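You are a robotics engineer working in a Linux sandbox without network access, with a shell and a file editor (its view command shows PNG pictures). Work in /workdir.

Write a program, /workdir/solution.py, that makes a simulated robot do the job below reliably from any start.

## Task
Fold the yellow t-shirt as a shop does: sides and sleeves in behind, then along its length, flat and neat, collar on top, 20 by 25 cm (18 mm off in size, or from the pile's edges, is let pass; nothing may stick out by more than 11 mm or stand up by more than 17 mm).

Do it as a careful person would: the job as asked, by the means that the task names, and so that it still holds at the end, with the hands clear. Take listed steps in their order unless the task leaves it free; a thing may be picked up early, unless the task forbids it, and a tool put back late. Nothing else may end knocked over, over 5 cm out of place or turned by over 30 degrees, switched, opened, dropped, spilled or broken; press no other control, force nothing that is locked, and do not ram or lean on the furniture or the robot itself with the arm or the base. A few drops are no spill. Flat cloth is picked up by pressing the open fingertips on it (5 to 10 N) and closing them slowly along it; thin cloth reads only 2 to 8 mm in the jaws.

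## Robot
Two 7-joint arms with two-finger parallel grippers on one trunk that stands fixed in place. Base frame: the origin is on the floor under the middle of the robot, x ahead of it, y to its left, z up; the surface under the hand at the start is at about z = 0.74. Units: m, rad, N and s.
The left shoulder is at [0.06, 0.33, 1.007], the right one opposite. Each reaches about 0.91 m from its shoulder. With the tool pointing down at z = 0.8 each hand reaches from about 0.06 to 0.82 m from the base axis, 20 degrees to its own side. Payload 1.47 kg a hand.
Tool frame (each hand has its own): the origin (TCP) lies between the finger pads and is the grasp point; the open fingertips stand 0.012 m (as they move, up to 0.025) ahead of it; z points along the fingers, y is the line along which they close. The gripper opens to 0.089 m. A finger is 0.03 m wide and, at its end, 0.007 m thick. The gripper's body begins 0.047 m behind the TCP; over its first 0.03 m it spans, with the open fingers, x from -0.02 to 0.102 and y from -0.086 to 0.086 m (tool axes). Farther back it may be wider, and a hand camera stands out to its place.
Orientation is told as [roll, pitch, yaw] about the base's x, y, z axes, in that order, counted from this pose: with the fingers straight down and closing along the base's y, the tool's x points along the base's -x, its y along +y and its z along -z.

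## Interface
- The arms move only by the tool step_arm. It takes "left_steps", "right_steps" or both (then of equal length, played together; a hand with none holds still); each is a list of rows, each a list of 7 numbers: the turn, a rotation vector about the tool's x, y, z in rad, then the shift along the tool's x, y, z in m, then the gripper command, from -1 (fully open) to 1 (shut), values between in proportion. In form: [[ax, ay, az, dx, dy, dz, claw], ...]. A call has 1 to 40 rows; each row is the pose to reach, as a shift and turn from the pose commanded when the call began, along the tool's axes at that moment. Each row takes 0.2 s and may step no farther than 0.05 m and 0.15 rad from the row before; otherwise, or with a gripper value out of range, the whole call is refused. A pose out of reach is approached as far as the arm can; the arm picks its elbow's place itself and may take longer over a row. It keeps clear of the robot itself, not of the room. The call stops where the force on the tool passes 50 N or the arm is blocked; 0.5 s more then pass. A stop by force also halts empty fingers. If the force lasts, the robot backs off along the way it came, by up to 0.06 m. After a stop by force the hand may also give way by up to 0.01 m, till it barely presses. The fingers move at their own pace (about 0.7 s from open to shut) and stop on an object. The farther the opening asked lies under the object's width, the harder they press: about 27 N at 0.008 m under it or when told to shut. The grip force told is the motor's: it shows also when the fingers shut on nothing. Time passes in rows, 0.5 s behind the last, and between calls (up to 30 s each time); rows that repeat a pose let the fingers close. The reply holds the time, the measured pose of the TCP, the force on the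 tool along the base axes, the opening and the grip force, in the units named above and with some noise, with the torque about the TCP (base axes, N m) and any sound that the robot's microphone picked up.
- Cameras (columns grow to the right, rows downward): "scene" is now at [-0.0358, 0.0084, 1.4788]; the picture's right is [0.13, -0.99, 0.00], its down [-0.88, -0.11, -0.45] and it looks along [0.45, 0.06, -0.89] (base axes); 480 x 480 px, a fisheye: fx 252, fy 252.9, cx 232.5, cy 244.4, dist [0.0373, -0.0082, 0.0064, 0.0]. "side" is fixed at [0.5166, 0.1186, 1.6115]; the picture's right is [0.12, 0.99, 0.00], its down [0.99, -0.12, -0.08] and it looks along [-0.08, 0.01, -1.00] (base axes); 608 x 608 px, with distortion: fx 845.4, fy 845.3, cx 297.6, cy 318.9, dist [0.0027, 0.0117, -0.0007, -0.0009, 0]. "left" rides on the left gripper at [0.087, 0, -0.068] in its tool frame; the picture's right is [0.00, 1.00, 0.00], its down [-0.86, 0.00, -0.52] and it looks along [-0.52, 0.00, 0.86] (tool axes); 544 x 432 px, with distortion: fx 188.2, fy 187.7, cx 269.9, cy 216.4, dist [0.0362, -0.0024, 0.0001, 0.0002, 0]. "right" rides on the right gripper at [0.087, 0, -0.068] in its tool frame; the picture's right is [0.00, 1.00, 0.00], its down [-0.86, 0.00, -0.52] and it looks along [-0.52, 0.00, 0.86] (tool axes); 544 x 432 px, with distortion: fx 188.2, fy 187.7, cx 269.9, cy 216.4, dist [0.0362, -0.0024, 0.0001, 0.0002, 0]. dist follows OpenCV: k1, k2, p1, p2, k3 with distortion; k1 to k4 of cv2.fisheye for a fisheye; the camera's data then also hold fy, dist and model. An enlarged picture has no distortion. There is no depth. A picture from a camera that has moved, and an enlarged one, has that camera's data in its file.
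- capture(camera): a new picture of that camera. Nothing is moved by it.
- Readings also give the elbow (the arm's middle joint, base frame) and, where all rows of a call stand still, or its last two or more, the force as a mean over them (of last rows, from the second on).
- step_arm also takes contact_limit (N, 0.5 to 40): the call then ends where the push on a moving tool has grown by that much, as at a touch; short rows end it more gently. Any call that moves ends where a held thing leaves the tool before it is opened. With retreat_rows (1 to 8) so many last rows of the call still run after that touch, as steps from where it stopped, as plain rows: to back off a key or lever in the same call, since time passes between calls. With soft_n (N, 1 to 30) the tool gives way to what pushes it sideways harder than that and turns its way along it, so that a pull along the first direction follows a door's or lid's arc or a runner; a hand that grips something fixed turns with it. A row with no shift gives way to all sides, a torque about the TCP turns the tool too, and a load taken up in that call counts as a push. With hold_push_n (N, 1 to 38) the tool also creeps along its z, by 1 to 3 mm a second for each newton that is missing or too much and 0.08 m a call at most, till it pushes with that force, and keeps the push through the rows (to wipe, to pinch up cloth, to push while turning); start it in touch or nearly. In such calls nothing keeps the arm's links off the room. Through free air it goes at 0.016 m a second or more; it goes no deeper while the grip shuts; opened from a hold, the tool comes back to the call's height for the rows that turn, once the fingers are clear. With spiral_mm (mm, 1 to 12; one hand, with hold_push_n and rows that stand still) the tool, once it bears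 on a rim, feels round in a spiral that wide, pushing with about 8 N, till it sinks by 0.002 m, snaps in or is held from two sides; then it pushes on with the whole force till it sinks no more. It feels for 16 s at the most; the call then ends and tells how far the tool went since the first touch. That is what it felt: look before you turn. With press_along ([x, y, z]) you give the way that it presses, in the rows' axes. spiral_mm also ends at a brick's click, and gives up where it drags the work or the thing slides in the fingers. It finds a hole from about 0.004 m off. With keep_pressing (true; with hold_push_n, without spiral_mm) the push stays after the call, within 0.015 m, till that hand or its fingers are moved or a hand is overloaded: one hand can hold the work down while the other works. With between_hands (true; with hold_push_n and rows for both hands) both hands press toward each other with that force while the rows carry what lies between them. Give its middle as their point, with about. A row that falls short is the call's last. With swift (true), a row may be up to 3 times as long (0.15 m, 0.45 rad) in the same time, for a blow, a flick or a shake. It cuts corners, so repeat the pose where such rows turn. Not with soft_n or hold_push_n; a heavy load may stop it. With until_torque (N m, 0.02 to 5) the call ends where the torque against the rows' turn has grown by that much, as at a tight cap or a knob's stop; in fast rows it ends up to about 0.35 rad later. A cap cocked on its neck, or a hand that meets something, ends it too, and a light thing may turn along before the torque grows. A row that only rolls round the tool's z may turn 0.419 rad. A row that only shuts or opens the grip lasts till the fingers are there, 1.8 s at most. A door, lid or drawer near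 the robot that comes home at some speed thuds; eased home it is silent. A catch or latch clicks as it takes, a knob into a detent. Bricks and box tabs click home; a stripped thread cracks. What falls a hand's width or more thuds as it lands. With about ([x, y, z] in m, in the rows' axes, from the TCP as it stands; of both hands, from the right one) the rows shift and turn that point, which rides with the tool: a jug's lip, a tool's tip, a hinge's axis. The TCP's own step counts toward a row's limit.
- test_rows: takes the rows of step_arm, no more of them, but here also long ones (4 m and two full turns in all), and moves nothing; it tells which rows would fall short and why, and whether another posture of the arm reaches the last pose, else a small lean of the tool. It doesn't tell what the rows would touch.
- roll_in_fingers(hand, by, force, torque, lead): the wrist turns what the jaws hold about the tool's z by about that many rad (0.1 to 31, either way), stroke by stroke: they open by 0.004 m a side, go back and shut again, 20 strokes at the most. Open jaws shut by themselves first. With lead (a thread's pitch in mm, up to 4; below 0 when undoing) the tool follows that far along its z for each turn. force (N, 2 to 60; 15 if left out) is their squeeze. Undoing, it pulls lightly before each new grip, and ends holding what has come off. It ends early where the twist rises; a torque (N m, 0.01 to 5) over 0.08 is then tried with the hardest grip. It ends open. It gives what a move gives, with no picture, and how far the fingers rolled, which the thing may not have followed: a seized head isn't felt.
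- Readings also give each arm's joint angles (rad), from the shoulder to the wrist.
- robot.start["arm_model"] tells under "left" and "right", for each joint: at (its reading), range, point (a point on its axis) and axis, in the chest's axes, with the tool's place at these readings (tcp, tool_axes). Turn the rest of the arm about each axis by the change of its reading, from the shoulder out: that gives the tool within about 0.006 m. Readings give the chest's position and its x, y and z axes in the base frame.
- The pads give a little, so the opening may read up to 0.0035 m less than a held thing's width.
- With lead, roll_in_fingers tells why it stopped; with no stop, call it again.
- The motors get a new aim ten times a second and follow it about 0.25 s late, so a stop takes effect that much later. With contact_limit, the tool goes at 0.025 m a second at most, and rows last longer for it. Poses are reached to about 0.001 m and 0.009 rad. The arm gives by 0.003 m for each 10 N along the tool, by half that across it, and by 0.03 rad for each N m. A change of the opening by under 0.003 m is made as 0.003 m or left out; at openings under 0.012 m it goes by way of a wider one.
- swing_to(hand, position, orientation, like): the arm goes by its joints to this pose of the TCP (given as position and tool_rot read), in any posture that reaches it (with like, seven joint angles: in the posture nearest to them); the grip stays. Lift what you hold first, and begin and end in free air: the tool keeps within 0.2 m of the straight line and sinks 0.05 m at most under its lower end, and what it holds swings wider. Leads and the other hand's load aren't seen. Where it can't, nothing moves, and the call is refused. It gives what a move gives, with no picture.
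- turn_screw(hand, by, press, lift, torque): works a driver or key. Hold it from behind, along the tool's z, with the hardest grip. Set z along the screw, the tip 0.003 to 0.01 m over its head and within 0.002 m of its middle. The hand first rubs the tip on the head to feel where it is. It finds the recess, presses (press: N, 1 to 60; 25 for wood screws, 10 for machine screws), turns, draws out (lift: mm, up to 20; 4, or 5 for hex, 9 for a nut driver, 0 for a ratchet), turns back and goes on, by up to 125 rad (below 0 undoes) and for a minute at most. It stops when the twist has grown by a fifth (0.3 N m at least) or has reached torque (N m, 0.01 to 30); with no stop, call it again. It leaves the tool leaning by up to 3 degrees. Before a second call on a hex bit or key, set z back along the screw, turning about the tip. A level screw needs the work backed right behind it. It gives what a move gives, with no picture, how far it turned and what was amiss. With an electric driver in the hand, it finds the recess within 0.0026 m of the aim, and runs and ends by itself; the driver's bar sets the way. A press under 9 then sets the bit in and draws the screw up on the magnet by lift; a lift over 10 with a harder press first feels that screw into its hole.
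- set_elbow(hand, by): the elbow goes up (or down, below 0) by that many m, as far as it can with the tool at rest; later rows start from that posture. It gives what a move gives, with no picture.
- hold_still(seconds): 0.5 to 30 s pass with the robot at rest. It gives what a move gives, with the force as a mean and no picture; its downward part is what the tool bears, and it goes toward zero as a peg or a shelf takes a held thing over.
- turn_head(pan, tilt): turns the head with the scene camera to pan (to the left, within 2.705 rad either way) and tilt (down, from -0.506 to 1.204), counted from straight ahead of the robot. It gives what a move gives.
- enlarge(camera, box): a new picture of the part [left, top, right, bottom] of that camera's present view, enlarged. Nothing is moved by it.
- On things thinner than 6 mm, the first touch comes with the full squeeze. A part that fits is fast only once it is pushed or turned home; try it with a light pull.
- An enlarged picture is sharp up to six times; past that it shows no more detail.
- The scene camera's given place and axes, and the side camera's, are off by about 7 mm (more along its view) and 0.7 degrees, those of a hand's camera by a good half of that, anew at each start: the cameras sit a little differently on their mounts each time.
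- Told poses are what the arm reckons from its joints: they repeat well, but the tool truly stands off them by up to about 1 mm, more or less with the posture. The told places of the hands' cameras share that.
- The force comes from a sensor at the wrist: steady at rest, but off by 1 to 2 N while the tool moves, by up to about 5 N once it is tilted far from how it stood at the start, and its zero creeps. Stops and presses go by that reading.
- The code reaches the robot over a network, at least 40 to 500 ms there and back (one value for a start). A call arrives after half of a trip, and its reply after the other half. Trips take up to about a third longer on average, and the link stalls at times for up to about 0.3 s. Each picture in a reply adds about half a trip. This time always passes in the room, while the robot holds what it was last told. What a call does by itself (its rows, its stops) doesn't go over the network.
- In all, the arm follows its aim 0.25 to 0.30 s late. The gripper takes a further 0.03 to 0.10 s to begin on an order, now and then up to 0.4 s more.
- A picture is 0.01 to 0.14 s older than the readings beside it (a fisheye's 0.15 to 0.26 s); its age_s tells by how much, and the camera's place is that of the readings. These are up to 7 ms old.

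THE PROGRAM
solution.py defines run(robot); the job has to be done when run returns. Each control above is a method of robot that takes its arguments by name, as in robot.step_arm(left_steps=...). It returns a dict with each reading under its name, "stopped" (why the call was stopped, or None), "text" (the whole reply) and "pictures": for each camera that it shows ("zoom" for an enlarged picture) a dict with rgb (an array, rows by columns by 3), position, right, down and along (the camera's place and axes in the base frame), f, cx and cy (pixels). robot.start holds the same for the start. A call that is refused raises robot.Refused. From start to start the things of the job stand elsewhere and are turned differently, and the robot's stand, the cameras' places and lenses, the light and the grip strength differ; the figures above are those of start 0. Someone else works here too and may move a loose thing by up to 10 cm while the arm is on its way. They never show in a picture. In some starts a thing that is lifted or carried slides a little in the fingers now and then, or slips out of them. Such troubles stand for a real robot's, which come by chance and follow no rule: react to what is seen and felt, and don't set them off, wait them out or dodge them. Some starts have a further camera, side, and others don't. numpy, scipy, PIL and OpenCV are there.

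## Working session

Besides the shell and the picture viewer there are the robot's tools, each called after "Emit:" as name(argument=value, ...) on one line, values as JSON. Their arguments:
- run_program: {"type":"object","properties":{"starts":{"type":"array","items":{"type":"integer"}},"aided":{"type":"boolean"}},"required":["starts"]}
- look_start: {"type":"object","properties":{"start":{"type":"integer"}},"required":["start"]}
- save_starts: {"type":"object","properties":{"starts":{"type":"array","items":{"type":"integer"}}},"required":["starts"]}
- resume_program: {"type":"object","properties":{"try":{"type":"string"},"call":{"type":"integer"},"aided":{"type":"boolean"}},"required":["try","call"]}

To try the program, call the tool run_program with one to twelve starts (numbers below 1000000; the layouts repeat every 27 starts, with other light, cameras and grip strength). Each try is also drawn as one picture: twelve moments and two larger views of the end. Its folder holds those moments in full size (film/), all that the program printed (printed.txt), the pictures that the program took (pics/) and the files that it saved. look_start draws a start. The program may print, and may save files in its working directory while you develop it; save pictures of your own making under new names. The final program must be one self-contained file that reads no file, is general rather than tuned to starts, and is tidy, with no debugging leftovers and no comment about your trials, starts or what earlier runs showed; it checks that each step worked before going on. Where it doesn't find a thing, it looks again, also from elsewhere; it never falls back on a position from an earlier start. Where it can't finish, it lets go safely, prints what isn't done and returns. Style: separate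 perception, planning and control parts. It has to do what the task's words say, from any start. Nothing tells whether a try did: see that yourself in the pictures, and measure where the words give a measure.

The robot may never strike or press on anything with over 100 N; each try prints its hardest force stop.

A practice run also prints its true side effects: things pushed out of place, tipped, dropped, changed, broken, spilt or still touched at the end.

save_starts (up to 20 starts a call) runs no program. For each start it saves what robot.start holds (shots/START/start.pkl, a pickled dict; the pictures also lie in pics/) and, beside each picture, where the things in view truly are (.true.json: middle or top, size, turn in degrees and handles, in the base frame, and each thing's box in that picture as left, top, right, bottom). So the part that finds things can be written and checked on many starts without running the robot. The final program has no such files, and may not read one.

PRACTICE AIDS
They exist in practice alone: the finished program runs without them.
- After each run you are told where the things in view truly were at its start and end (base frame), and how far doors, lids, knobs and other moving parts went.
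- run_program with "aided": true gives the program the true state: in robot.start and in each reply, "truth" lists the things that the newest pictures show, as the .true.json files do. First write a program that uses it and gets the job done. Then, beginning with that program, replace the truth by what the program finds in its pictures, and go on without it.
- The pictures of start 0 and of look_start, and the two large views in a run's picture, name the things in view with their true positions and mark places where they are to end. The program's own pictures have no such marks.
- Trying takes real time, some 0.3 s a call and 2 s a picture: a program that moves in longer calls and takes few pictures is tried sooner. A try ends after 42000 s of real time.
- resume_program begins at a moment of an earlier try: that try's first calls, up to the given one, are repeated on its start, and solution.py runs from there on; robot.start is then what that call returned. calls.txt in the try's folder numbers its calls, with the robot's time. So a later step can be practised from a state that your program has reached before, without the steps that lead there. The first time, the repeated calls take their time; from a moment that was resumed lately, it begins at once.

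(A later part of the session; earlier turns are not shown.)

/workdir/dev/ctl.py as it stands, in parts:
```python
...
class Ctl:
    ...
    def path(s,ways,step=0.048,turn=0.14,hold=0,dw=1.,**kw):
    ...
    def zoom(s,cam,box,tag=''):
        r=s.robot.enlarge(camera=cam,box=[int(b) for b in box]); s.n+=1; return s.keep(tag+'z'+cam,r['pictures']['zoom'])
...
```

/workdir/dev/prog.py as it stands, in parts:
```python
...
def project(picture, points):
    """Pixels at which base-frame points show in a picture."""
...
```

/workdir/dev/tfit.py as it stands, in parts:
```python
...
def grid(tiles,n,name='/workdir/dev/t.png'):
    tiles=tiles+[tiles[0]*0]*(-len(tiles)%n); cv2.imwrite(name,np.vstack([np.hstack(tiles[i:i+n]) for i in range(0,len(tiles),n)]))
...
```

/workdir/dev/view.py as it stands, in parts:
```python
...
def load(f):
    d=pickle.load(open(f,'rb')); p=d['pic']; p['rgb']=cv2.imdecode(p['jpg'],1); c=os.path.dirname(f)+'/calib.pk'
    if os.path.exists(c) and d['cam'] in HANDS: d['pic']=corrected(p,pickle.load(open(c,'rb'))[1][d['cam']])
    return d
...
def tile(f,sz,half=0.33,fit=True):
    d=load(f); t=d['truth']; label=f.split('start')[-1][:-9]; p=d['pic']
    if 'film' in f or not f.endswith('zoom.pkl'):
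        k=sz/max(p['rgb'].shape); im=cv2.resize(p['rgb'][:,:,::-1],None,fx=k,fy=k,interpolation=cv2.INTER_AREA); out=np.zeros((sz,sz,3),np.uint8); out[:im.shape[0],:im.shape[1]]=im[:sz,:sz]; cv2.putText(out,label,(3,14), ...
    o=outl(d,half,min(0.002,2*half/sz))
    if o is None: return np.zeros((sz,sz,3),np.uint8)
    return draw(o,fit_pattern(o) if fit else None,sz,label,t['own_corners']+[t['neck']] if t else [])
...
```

View /workdir/dev/t.png

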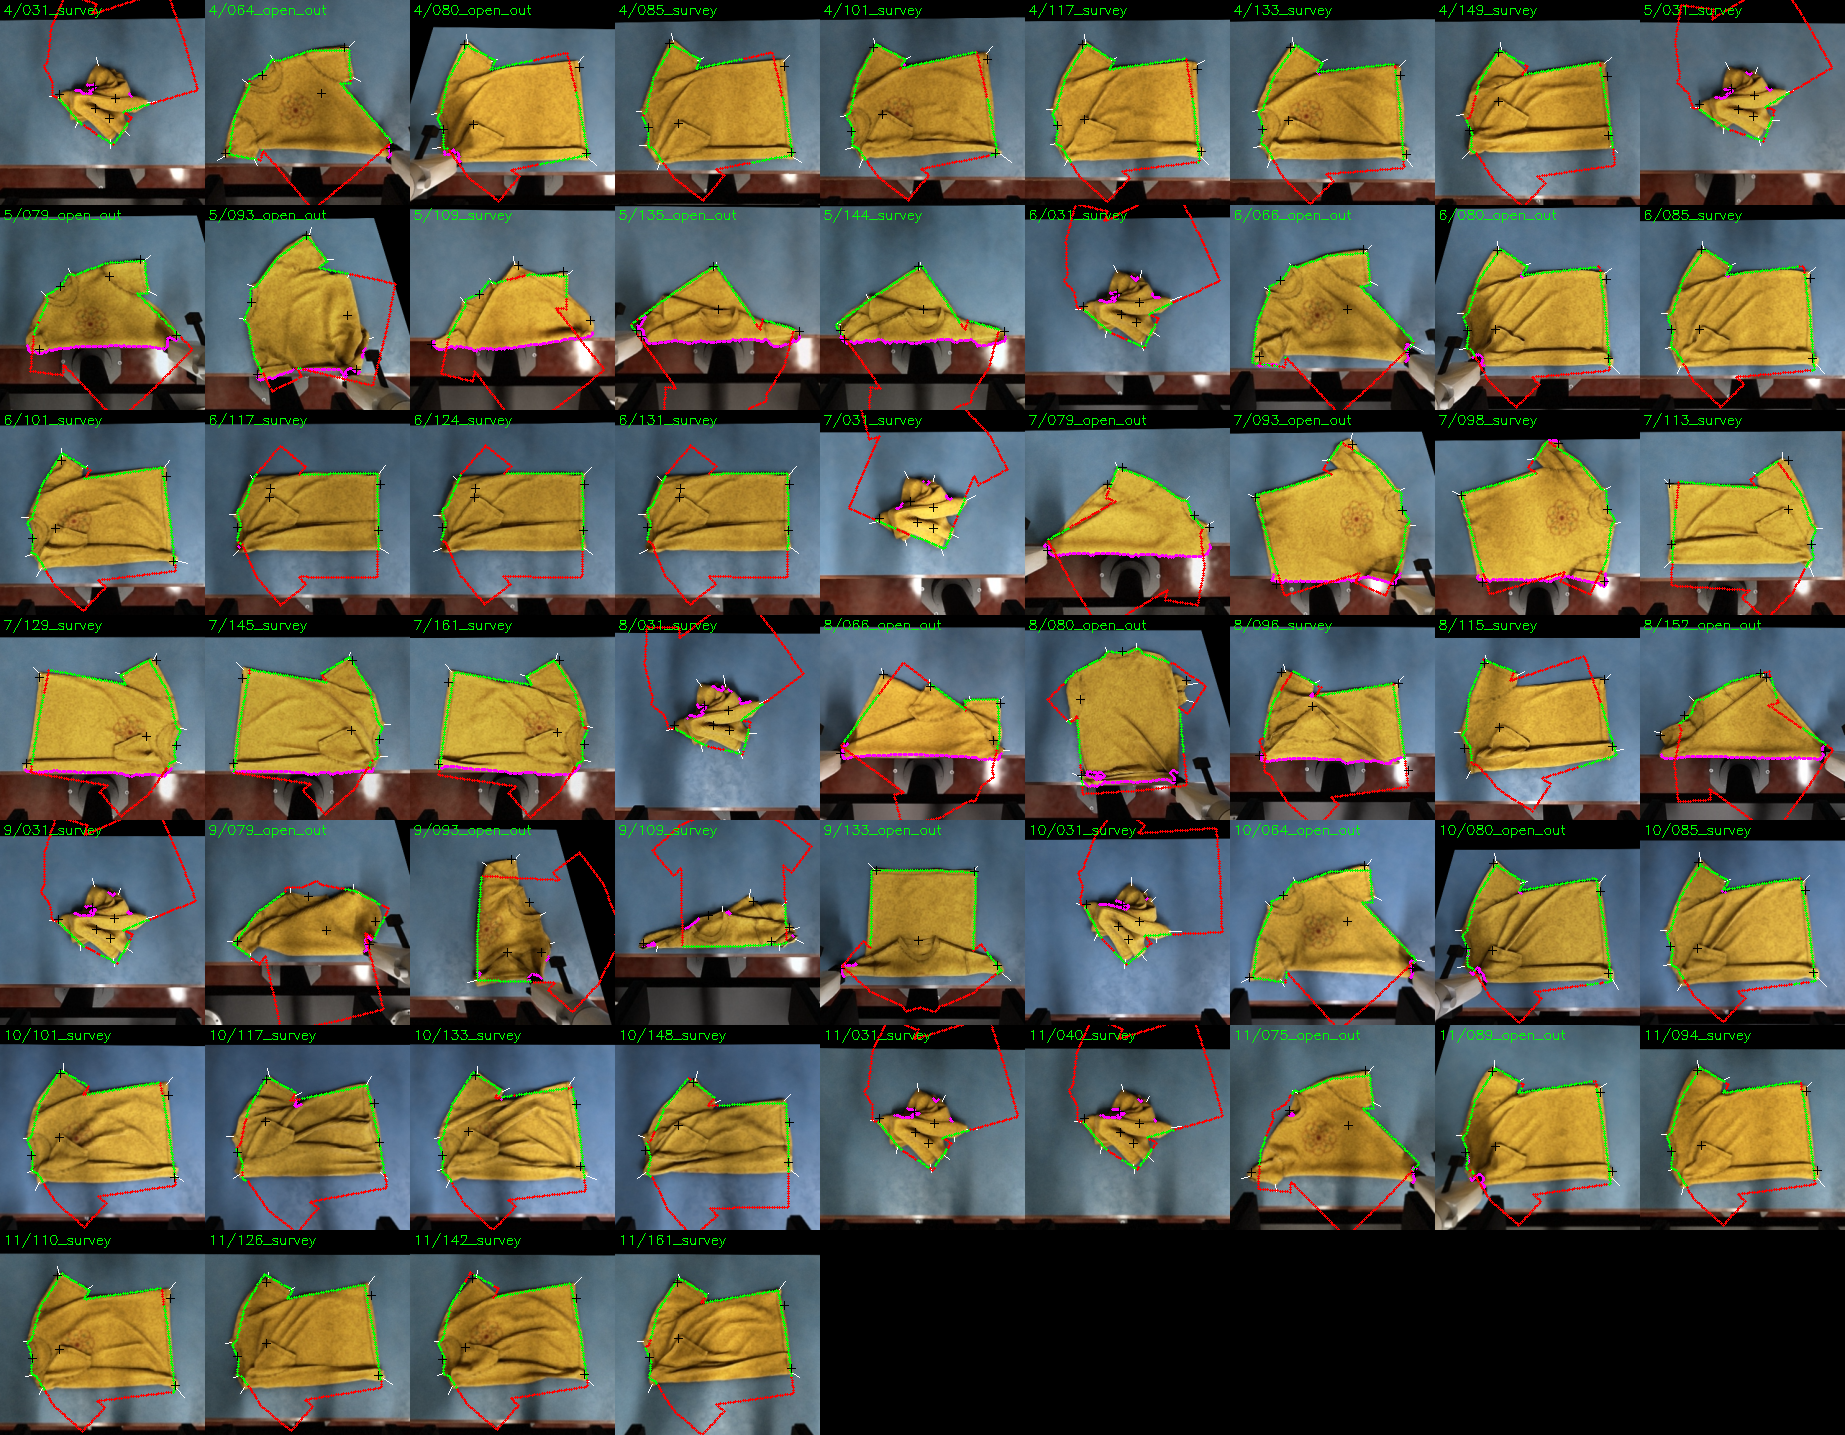

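```bash
cd /workdir; python - <<'EOF'
import sys; sys.path.insert(0,'/workdir/dev')
from view import *
g=lambda k,n:glob.glob(f'/workdir/runs/005_start{k}/{n:03d}_*zoom.pkl')[0]
grid([tile(g(*a),465,0.29,False) for a in ((7,98),(7,113),(7,129),(7,161),(4,64),(4,85),(4,133),(4,149),(10,85),(10,101),(10,117),(6,117))],4)
EOF
ls runs/005_start10 | grep film | tail -12; sed -n '/^turn_over/,/^survey/p' runs/005_start10/log.txt | head -22 | cut -c1-250
```

```text
074_hang_and_lay_film_zoom.pkl
092_hang_and_lay_film_zoom.pkl
096_hang_and_lay_film_zoom.pkl
108_hang_and_lay_film_zoom.pkl
112_hang_and_lay_film_zoom.pkl
124_hang_and_lay_film_zoom.pkl
128_hang_and_lay_film_zoom.pkl
140_hang_and_lay_film_zoom.pkl
143_hang_and_lay_film_zoom.pkl
155_hang_and_lay_film_zoom.pkl
film
film.png
turn_over t 150.8 [[0.6, -0.183, 0.742], [0.336, -0.209, 0.753], [0.413, 0.165, 0.745], [0.689, 0.161, 0.742]] [0.419, 0.251, 0.742] top 0.771 open 0.79
take t 150.8 [[0.6, -0.183, 0.742], [0.336, -0.209, 0.753], [0.413, 0.165, 0.745], [0.689, 0.161, 0.742]] [0.419, 0.251, 0.742] top 0.771 open 0.79
   grips {'left': ([0.554, 0.229], [-0.14, 0.99]), 'right': ([0.628, -0.18], [0.71, -0.71])}
  [86] step_arm t154.8 w3586 |l [0.553, 0.227, 0.85] F[0.1, 0.5, -0.4] o0.0452 q[-0.3, 0.3, 0.5, 2.1, -0.2, 0.8, 0.5] |r [0.622, -0.176, 0.85] F[-0.1, 0.4, -0.5] o0.0447 q[0.2, 0.5, 0.1, 1.7, 0.0, 1.0, -0.5] 
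  [89] step_arm t157.0 w3612 |l [0.553, 0.227, 0.765] F[-1.2, 0.1, 4.9] o0.0455 q[-0.2, 0.5, 0.4, 2.1, -0.3, 0.6, 0.5] |r [0.622, -0.181, 0.766] F[0.4, 0.1, 2.7] o0.0447 q[0.2, 0.6, 0.1, 1.7, 0.0, 0.8, -0.5] 
  [90] step_arm t158.9 w3676 |l [0.556, 0.206, 0.767] F[-0.2, 1.5, 4.0] o0.0039 q[-0.2, 0.5, 0.4, 2.1, -0.3, 0.6, 0.6] |r [0.608, -0.166, 0.768] F[1.4, -0.4, 5.4] o0.0029 q[0.2, 0.6, 0.1, 1.8, -0.0, 0.7, -0.5] 
hang_and_lay t 158.9 [[0.592, -0.18, 0.743], [0.336, -0.209, 0.753], [0.417, 0.164, 0.745], [0.688, 0.163, 0.742]] [0.429, 0.243, 0.756] top 0.773 open 0.77
  [91] step_arm t163.2 w3809 |l [0.84, 0.188, 1.194] F[0.3, 0.2, -1.0] o0.0023 q[-0.1, 0.6, 0.5, 1.0, -0.4, 0.6, 0.4] |r [0.84, -0.19, 1.197] F[-0.2, 0.7, -0.5] o0.0029 q[0.2, 0.6, -0.1, 1.0, 0.1, 0.6, 0.2] 
  [93] step_arm t165.9 w3885 |l [0.84, 0.216, 1.195] F[0.3, -1.9, -0.6] o0.0023 q[-0.2, 0.6, 0.5, 1.1, -0.4, 0.6, 0.3] |r [0.84, -0.216, 1.197] F[0.2, 2.4, -0.5] o0.0029 q[0.2, 0.6, -0.0, 1.1, 0.1, 0.6, 0.1] stopped in row 8 (left hand): the force on
     TEXT ["stopped in row 8 (left hand): the force on the tool changed by as much as was asked; the commanded pose now lies on the row's line, as far along as the tool got"]
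  [94] step_arm t167.6 w3931 |l [0.841, 0.208, 1.195] F[0.7, -0.1, -1.0] o0.0023 q[-0.1, 0.6, 0.5, 1.0, -0.4, 0.6, 0.3] |r [0.84, -0.209, 1.197] F[0.1, 1.0, -0.8] o0.0029 q[0.2, 0.6, -0.1, 1.1, 0.1, 0.6, 0.1] 
  [95] step_arm t172.7 w4089 |l [0.36, 0.208, 0.784] F[0.4, -0.6, -0.3] o0.0023 q[-0.1, -0.1, 0.6, 2.8, 0.1, 0.5, 0.3] |r [0.363, -0.206, 0.781] F[0.1, 1.4, -0.6] o0.0029 q[0.4, -0.1, 0.0, 2.8, 0.0, 0.4, 0.4] 
  [97] step_arm t175.3 w4154 |l [0.36, 0.243, 0.888] F[0.5, 0.4, -0.2] o0.0400 q[-0.2, -0.5, 0.4, 2.7, 0.3, 0.9, 0.1] |r [0.361, -0.241, 0.886] F[0.0, 0.4, -0.7] o0.0400 q[0.3, -0.4, -0.0, 2.7, -0.0, 0.9, 0.3] 
survey t 175.3 [[0.345, -0.21, 0.752], [0.609, -0.189, 0.742], [0.679, 0.158, 0.742], [0.472, 0.162, 0.748]] [0.413, 0.252, 0.742] top 0.771 open 0.76
turn_over t 210.7 [[0.658, -0.1, 0.742], [0.531, -0.114, 0.744], [0.599, 0.251, 0.761], [0.736, 0.248, 0.744]] [0.499, 0.342, 0.742] top 0.777 open 0.68
take t 210.7 [[0.658, -0.1, 0.742], [0.531, -0.114, 0.744], [0.599, 0.251, 0.761], [0.736, 0.248, 0.744]] [0.499, 0.342, 0.742] top 0.777 open 0.68
   grips {'left': ([0.608, 0.332], [-0.19, 0.98]), 'right': ([0.718, -0.076], [0.81, -0.59])}
  [118] step_arm t215.2 w4707 |l [0.609, 0.33, 0.849] F[0.3, 0.5, -0.1] o0.0452 q[-0.6, 0.5, 0.6, 1.9, -0.3, 0.9, 0.4] |r [0.712, -0.075, 0.85] F[0.1, 0.4, -0.6] o0.0447 q[0.5, 0.9, -0.2, 1.1, 0.3, 1.1, -0.7] 
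  [121] step_arm t217.4 w4734 |l [0.61, 0.325, 0.765] F[-0.9, 0.1, 5.3] o0.0455 q[-0.5, 0.6, 0.5, 1.9, -0.4, 0.7, 0.4] |r [0.712, -0.076, 0.766] F[0.5, 0.7, 3.6] o0.0447 q[0.5, 1.1, -0.2, 1.0, 0.3, 1.1, -0.7] 
  [122] step_arm t219.4 w4802 |l [0.615, 0.304, 0.767] F[0.1, 2.0, 5.1] o0.0036 q[-0.4, 0.6, 0.5, 1.9, -0.4, 0.7, 0.5] |r [0.695, -0.063, 0.768] F[0.1, 0.1, 4.4] o0.0029 q[0.5, 1.0, -0.2, 1.1, 0.3, 1.0, -0.7] 
hang_and_lay t 219.4 [[0.658, -0.097, 0.746], [0.531, -0.114, 0.744], [0.603, 0.248, 0.761], [0.736, 0.248, 0.746]] [0.514, 0.335, 0.747] top 0.777 open 0.66
  [123] step_arm t223.7 w4930 |l [0.841, 0.19, 1.194] F[0.2, 0.3, -1.0] o0.0023 q[-0.2, 0.7, 0.6, 1.0, -0.5, 0.7, 0.4] |r [0.842, -0.19, 1.193] F[0.2, 0.8, -0.2] o0.0023 q[0.4, 0.6, -0.4, 1.0, 0.4, 0.6, -0.0] 
```

View /workdir/dev/t.png

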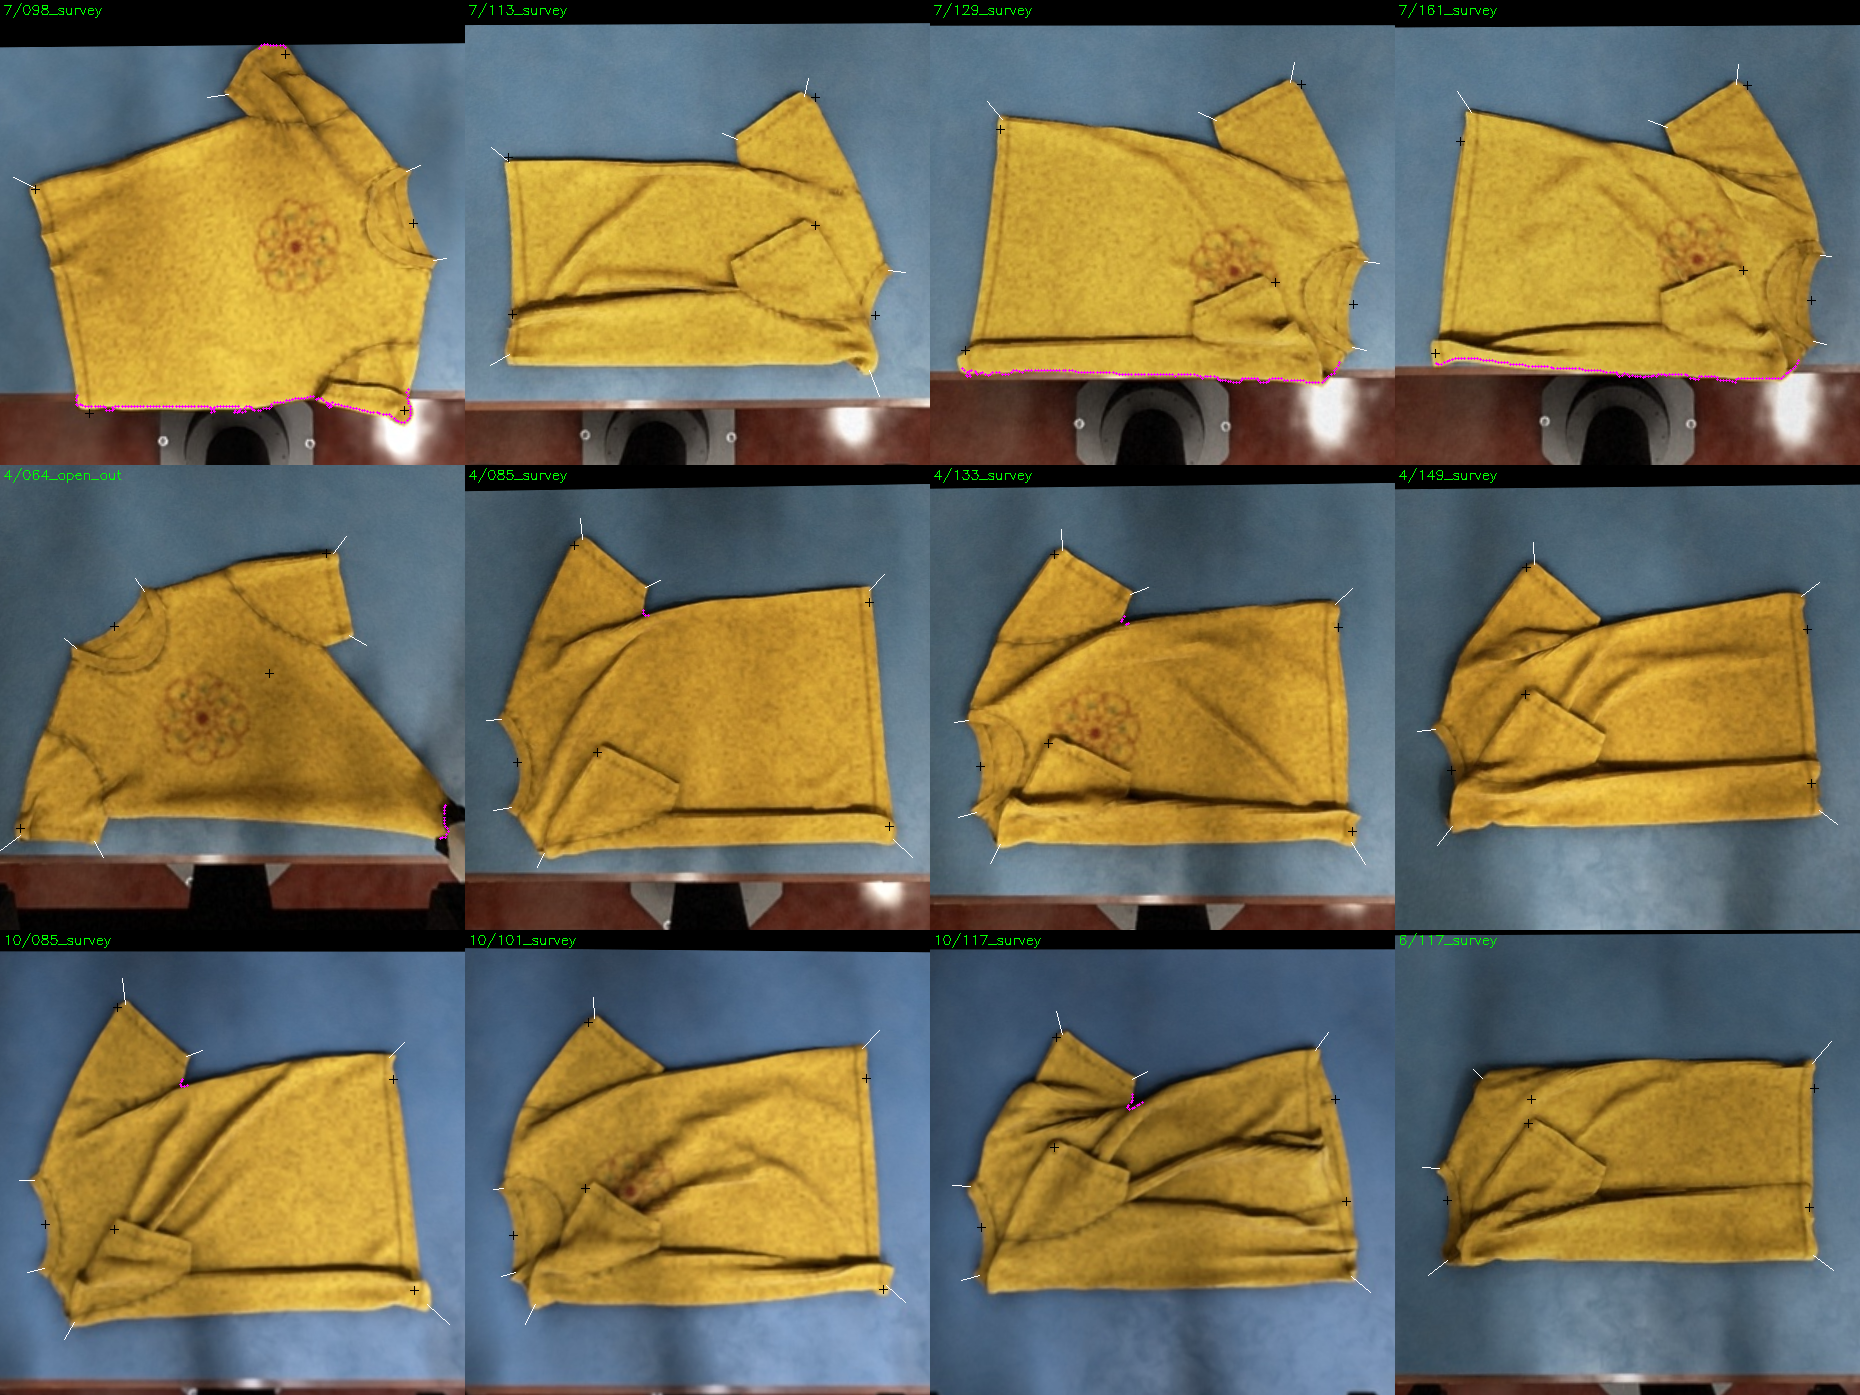

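```bash
cd /workdir; ls runs/005_start7 | grep -E "film_|take" | tr '\n' ' '; python - <<'EOF'
import sys; sys.path.insert(0,'/workdir/dev')
from view import *
def crop(f,sz=370):
    d=load(f); p=d['pic']; c=project(p,np.array(d['truth']['centre'])).astype(int); h=115; x0,y0=np.clip(c-h,0,480-2*h); im=cv2.resize(p['rgb'][y0:y0+2*h,x0:x0+2*h,::-1],(sz,sz),interpolation=cv2.INTER_CUBIC); cv2.putText(im,f.split('start')[-1][:12],(3,14),0,0.45,(0,255,0),1); return im
T=[]
for k in (7,10,4):
    fs=sorted(glob.glob(f'/workdir/runs/005_start{k}/*hang_and_lay_film*.pkl')); T+=[crop(f) for f in fs[::2][1:6]]
grid(T,5)
EOF
```

```text
033_take_left.pkl 037_trail_out_film_zoom.pkl 044_take_right.pkl 048_trail_out_film_zoom.pkl 055_take_left.pkl 059_trail_out_film_zoom.pkl 065_take_right.pkl 069_hang_and_lay_film_zoom.pkl 073_hang_and_lay_film_zoom.pkl 081_take_right.pkl 085_hang_and_lay_film_zoom.pkl 089_hang_and_lay_film_zoom.pkl 100_take_left.pkl 101_take_right.pkl 105_hang_and_lay_film_zoom.pkl 108_hang_and_lay_film_zoom.pkl 115_take_left.pkl 116_take_right.pkl 120_hang_and_lay_film_zoom.pkl 124_hang_and_lay_film_zoom.pkl 131_take_left.pkl 132_take_right.pkl 136_hang_and_lay_film_zoom.pkl 140_hang_and_lay_film_zoom.pkl 147_take_left.pkl 148_take_right.pkl 152_hang_and_lay_film_zoom.pkl 156_hang_and_lay_film_zoom.pkl 163_take_left.pkl 164_take_right.pkl 
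```

View /workdir/dev/t.png

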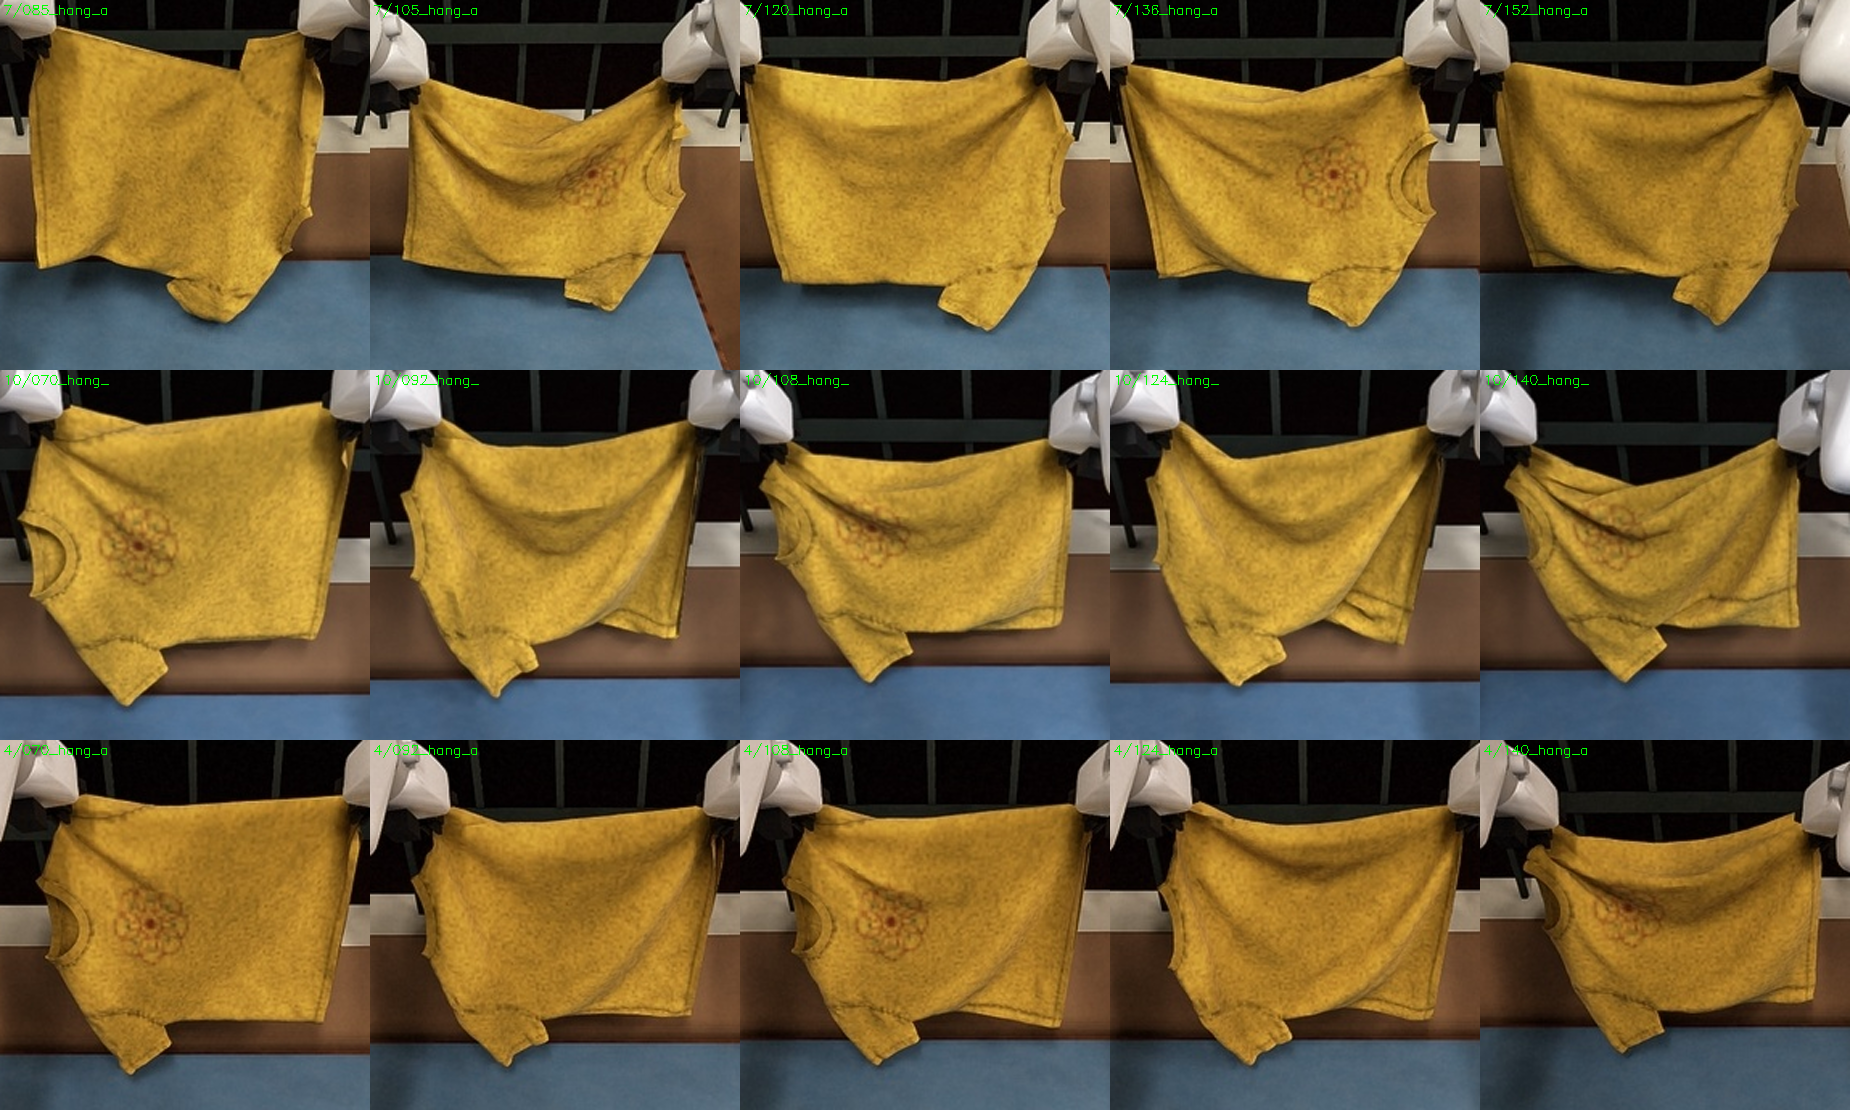

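```bash
cd /workdir; wc -l src/*.py dev/*.py
```

```text
    53 src/a_head.py
   136 src/b_views.py
   178 src/c_outline.py
   208 src/d_poses.py
   111 src/e_grips.py
   153 src/f_control.py
   326 src/g_job.py
     3 dev/build.py
   103 dev/ctl.py
     4 dev/ed.py
    20 dev/geo.py
   116 dev/mock.py
    10 dev/mont0.py
  1165 dev/prog.py
    17 dev/sheet.py
    21 dev/stub.py
    24 dev/tfit.py
     7 dev/tmock.py
    26 dev/view.py
    58 dev/wrap.py
  2739 total
```

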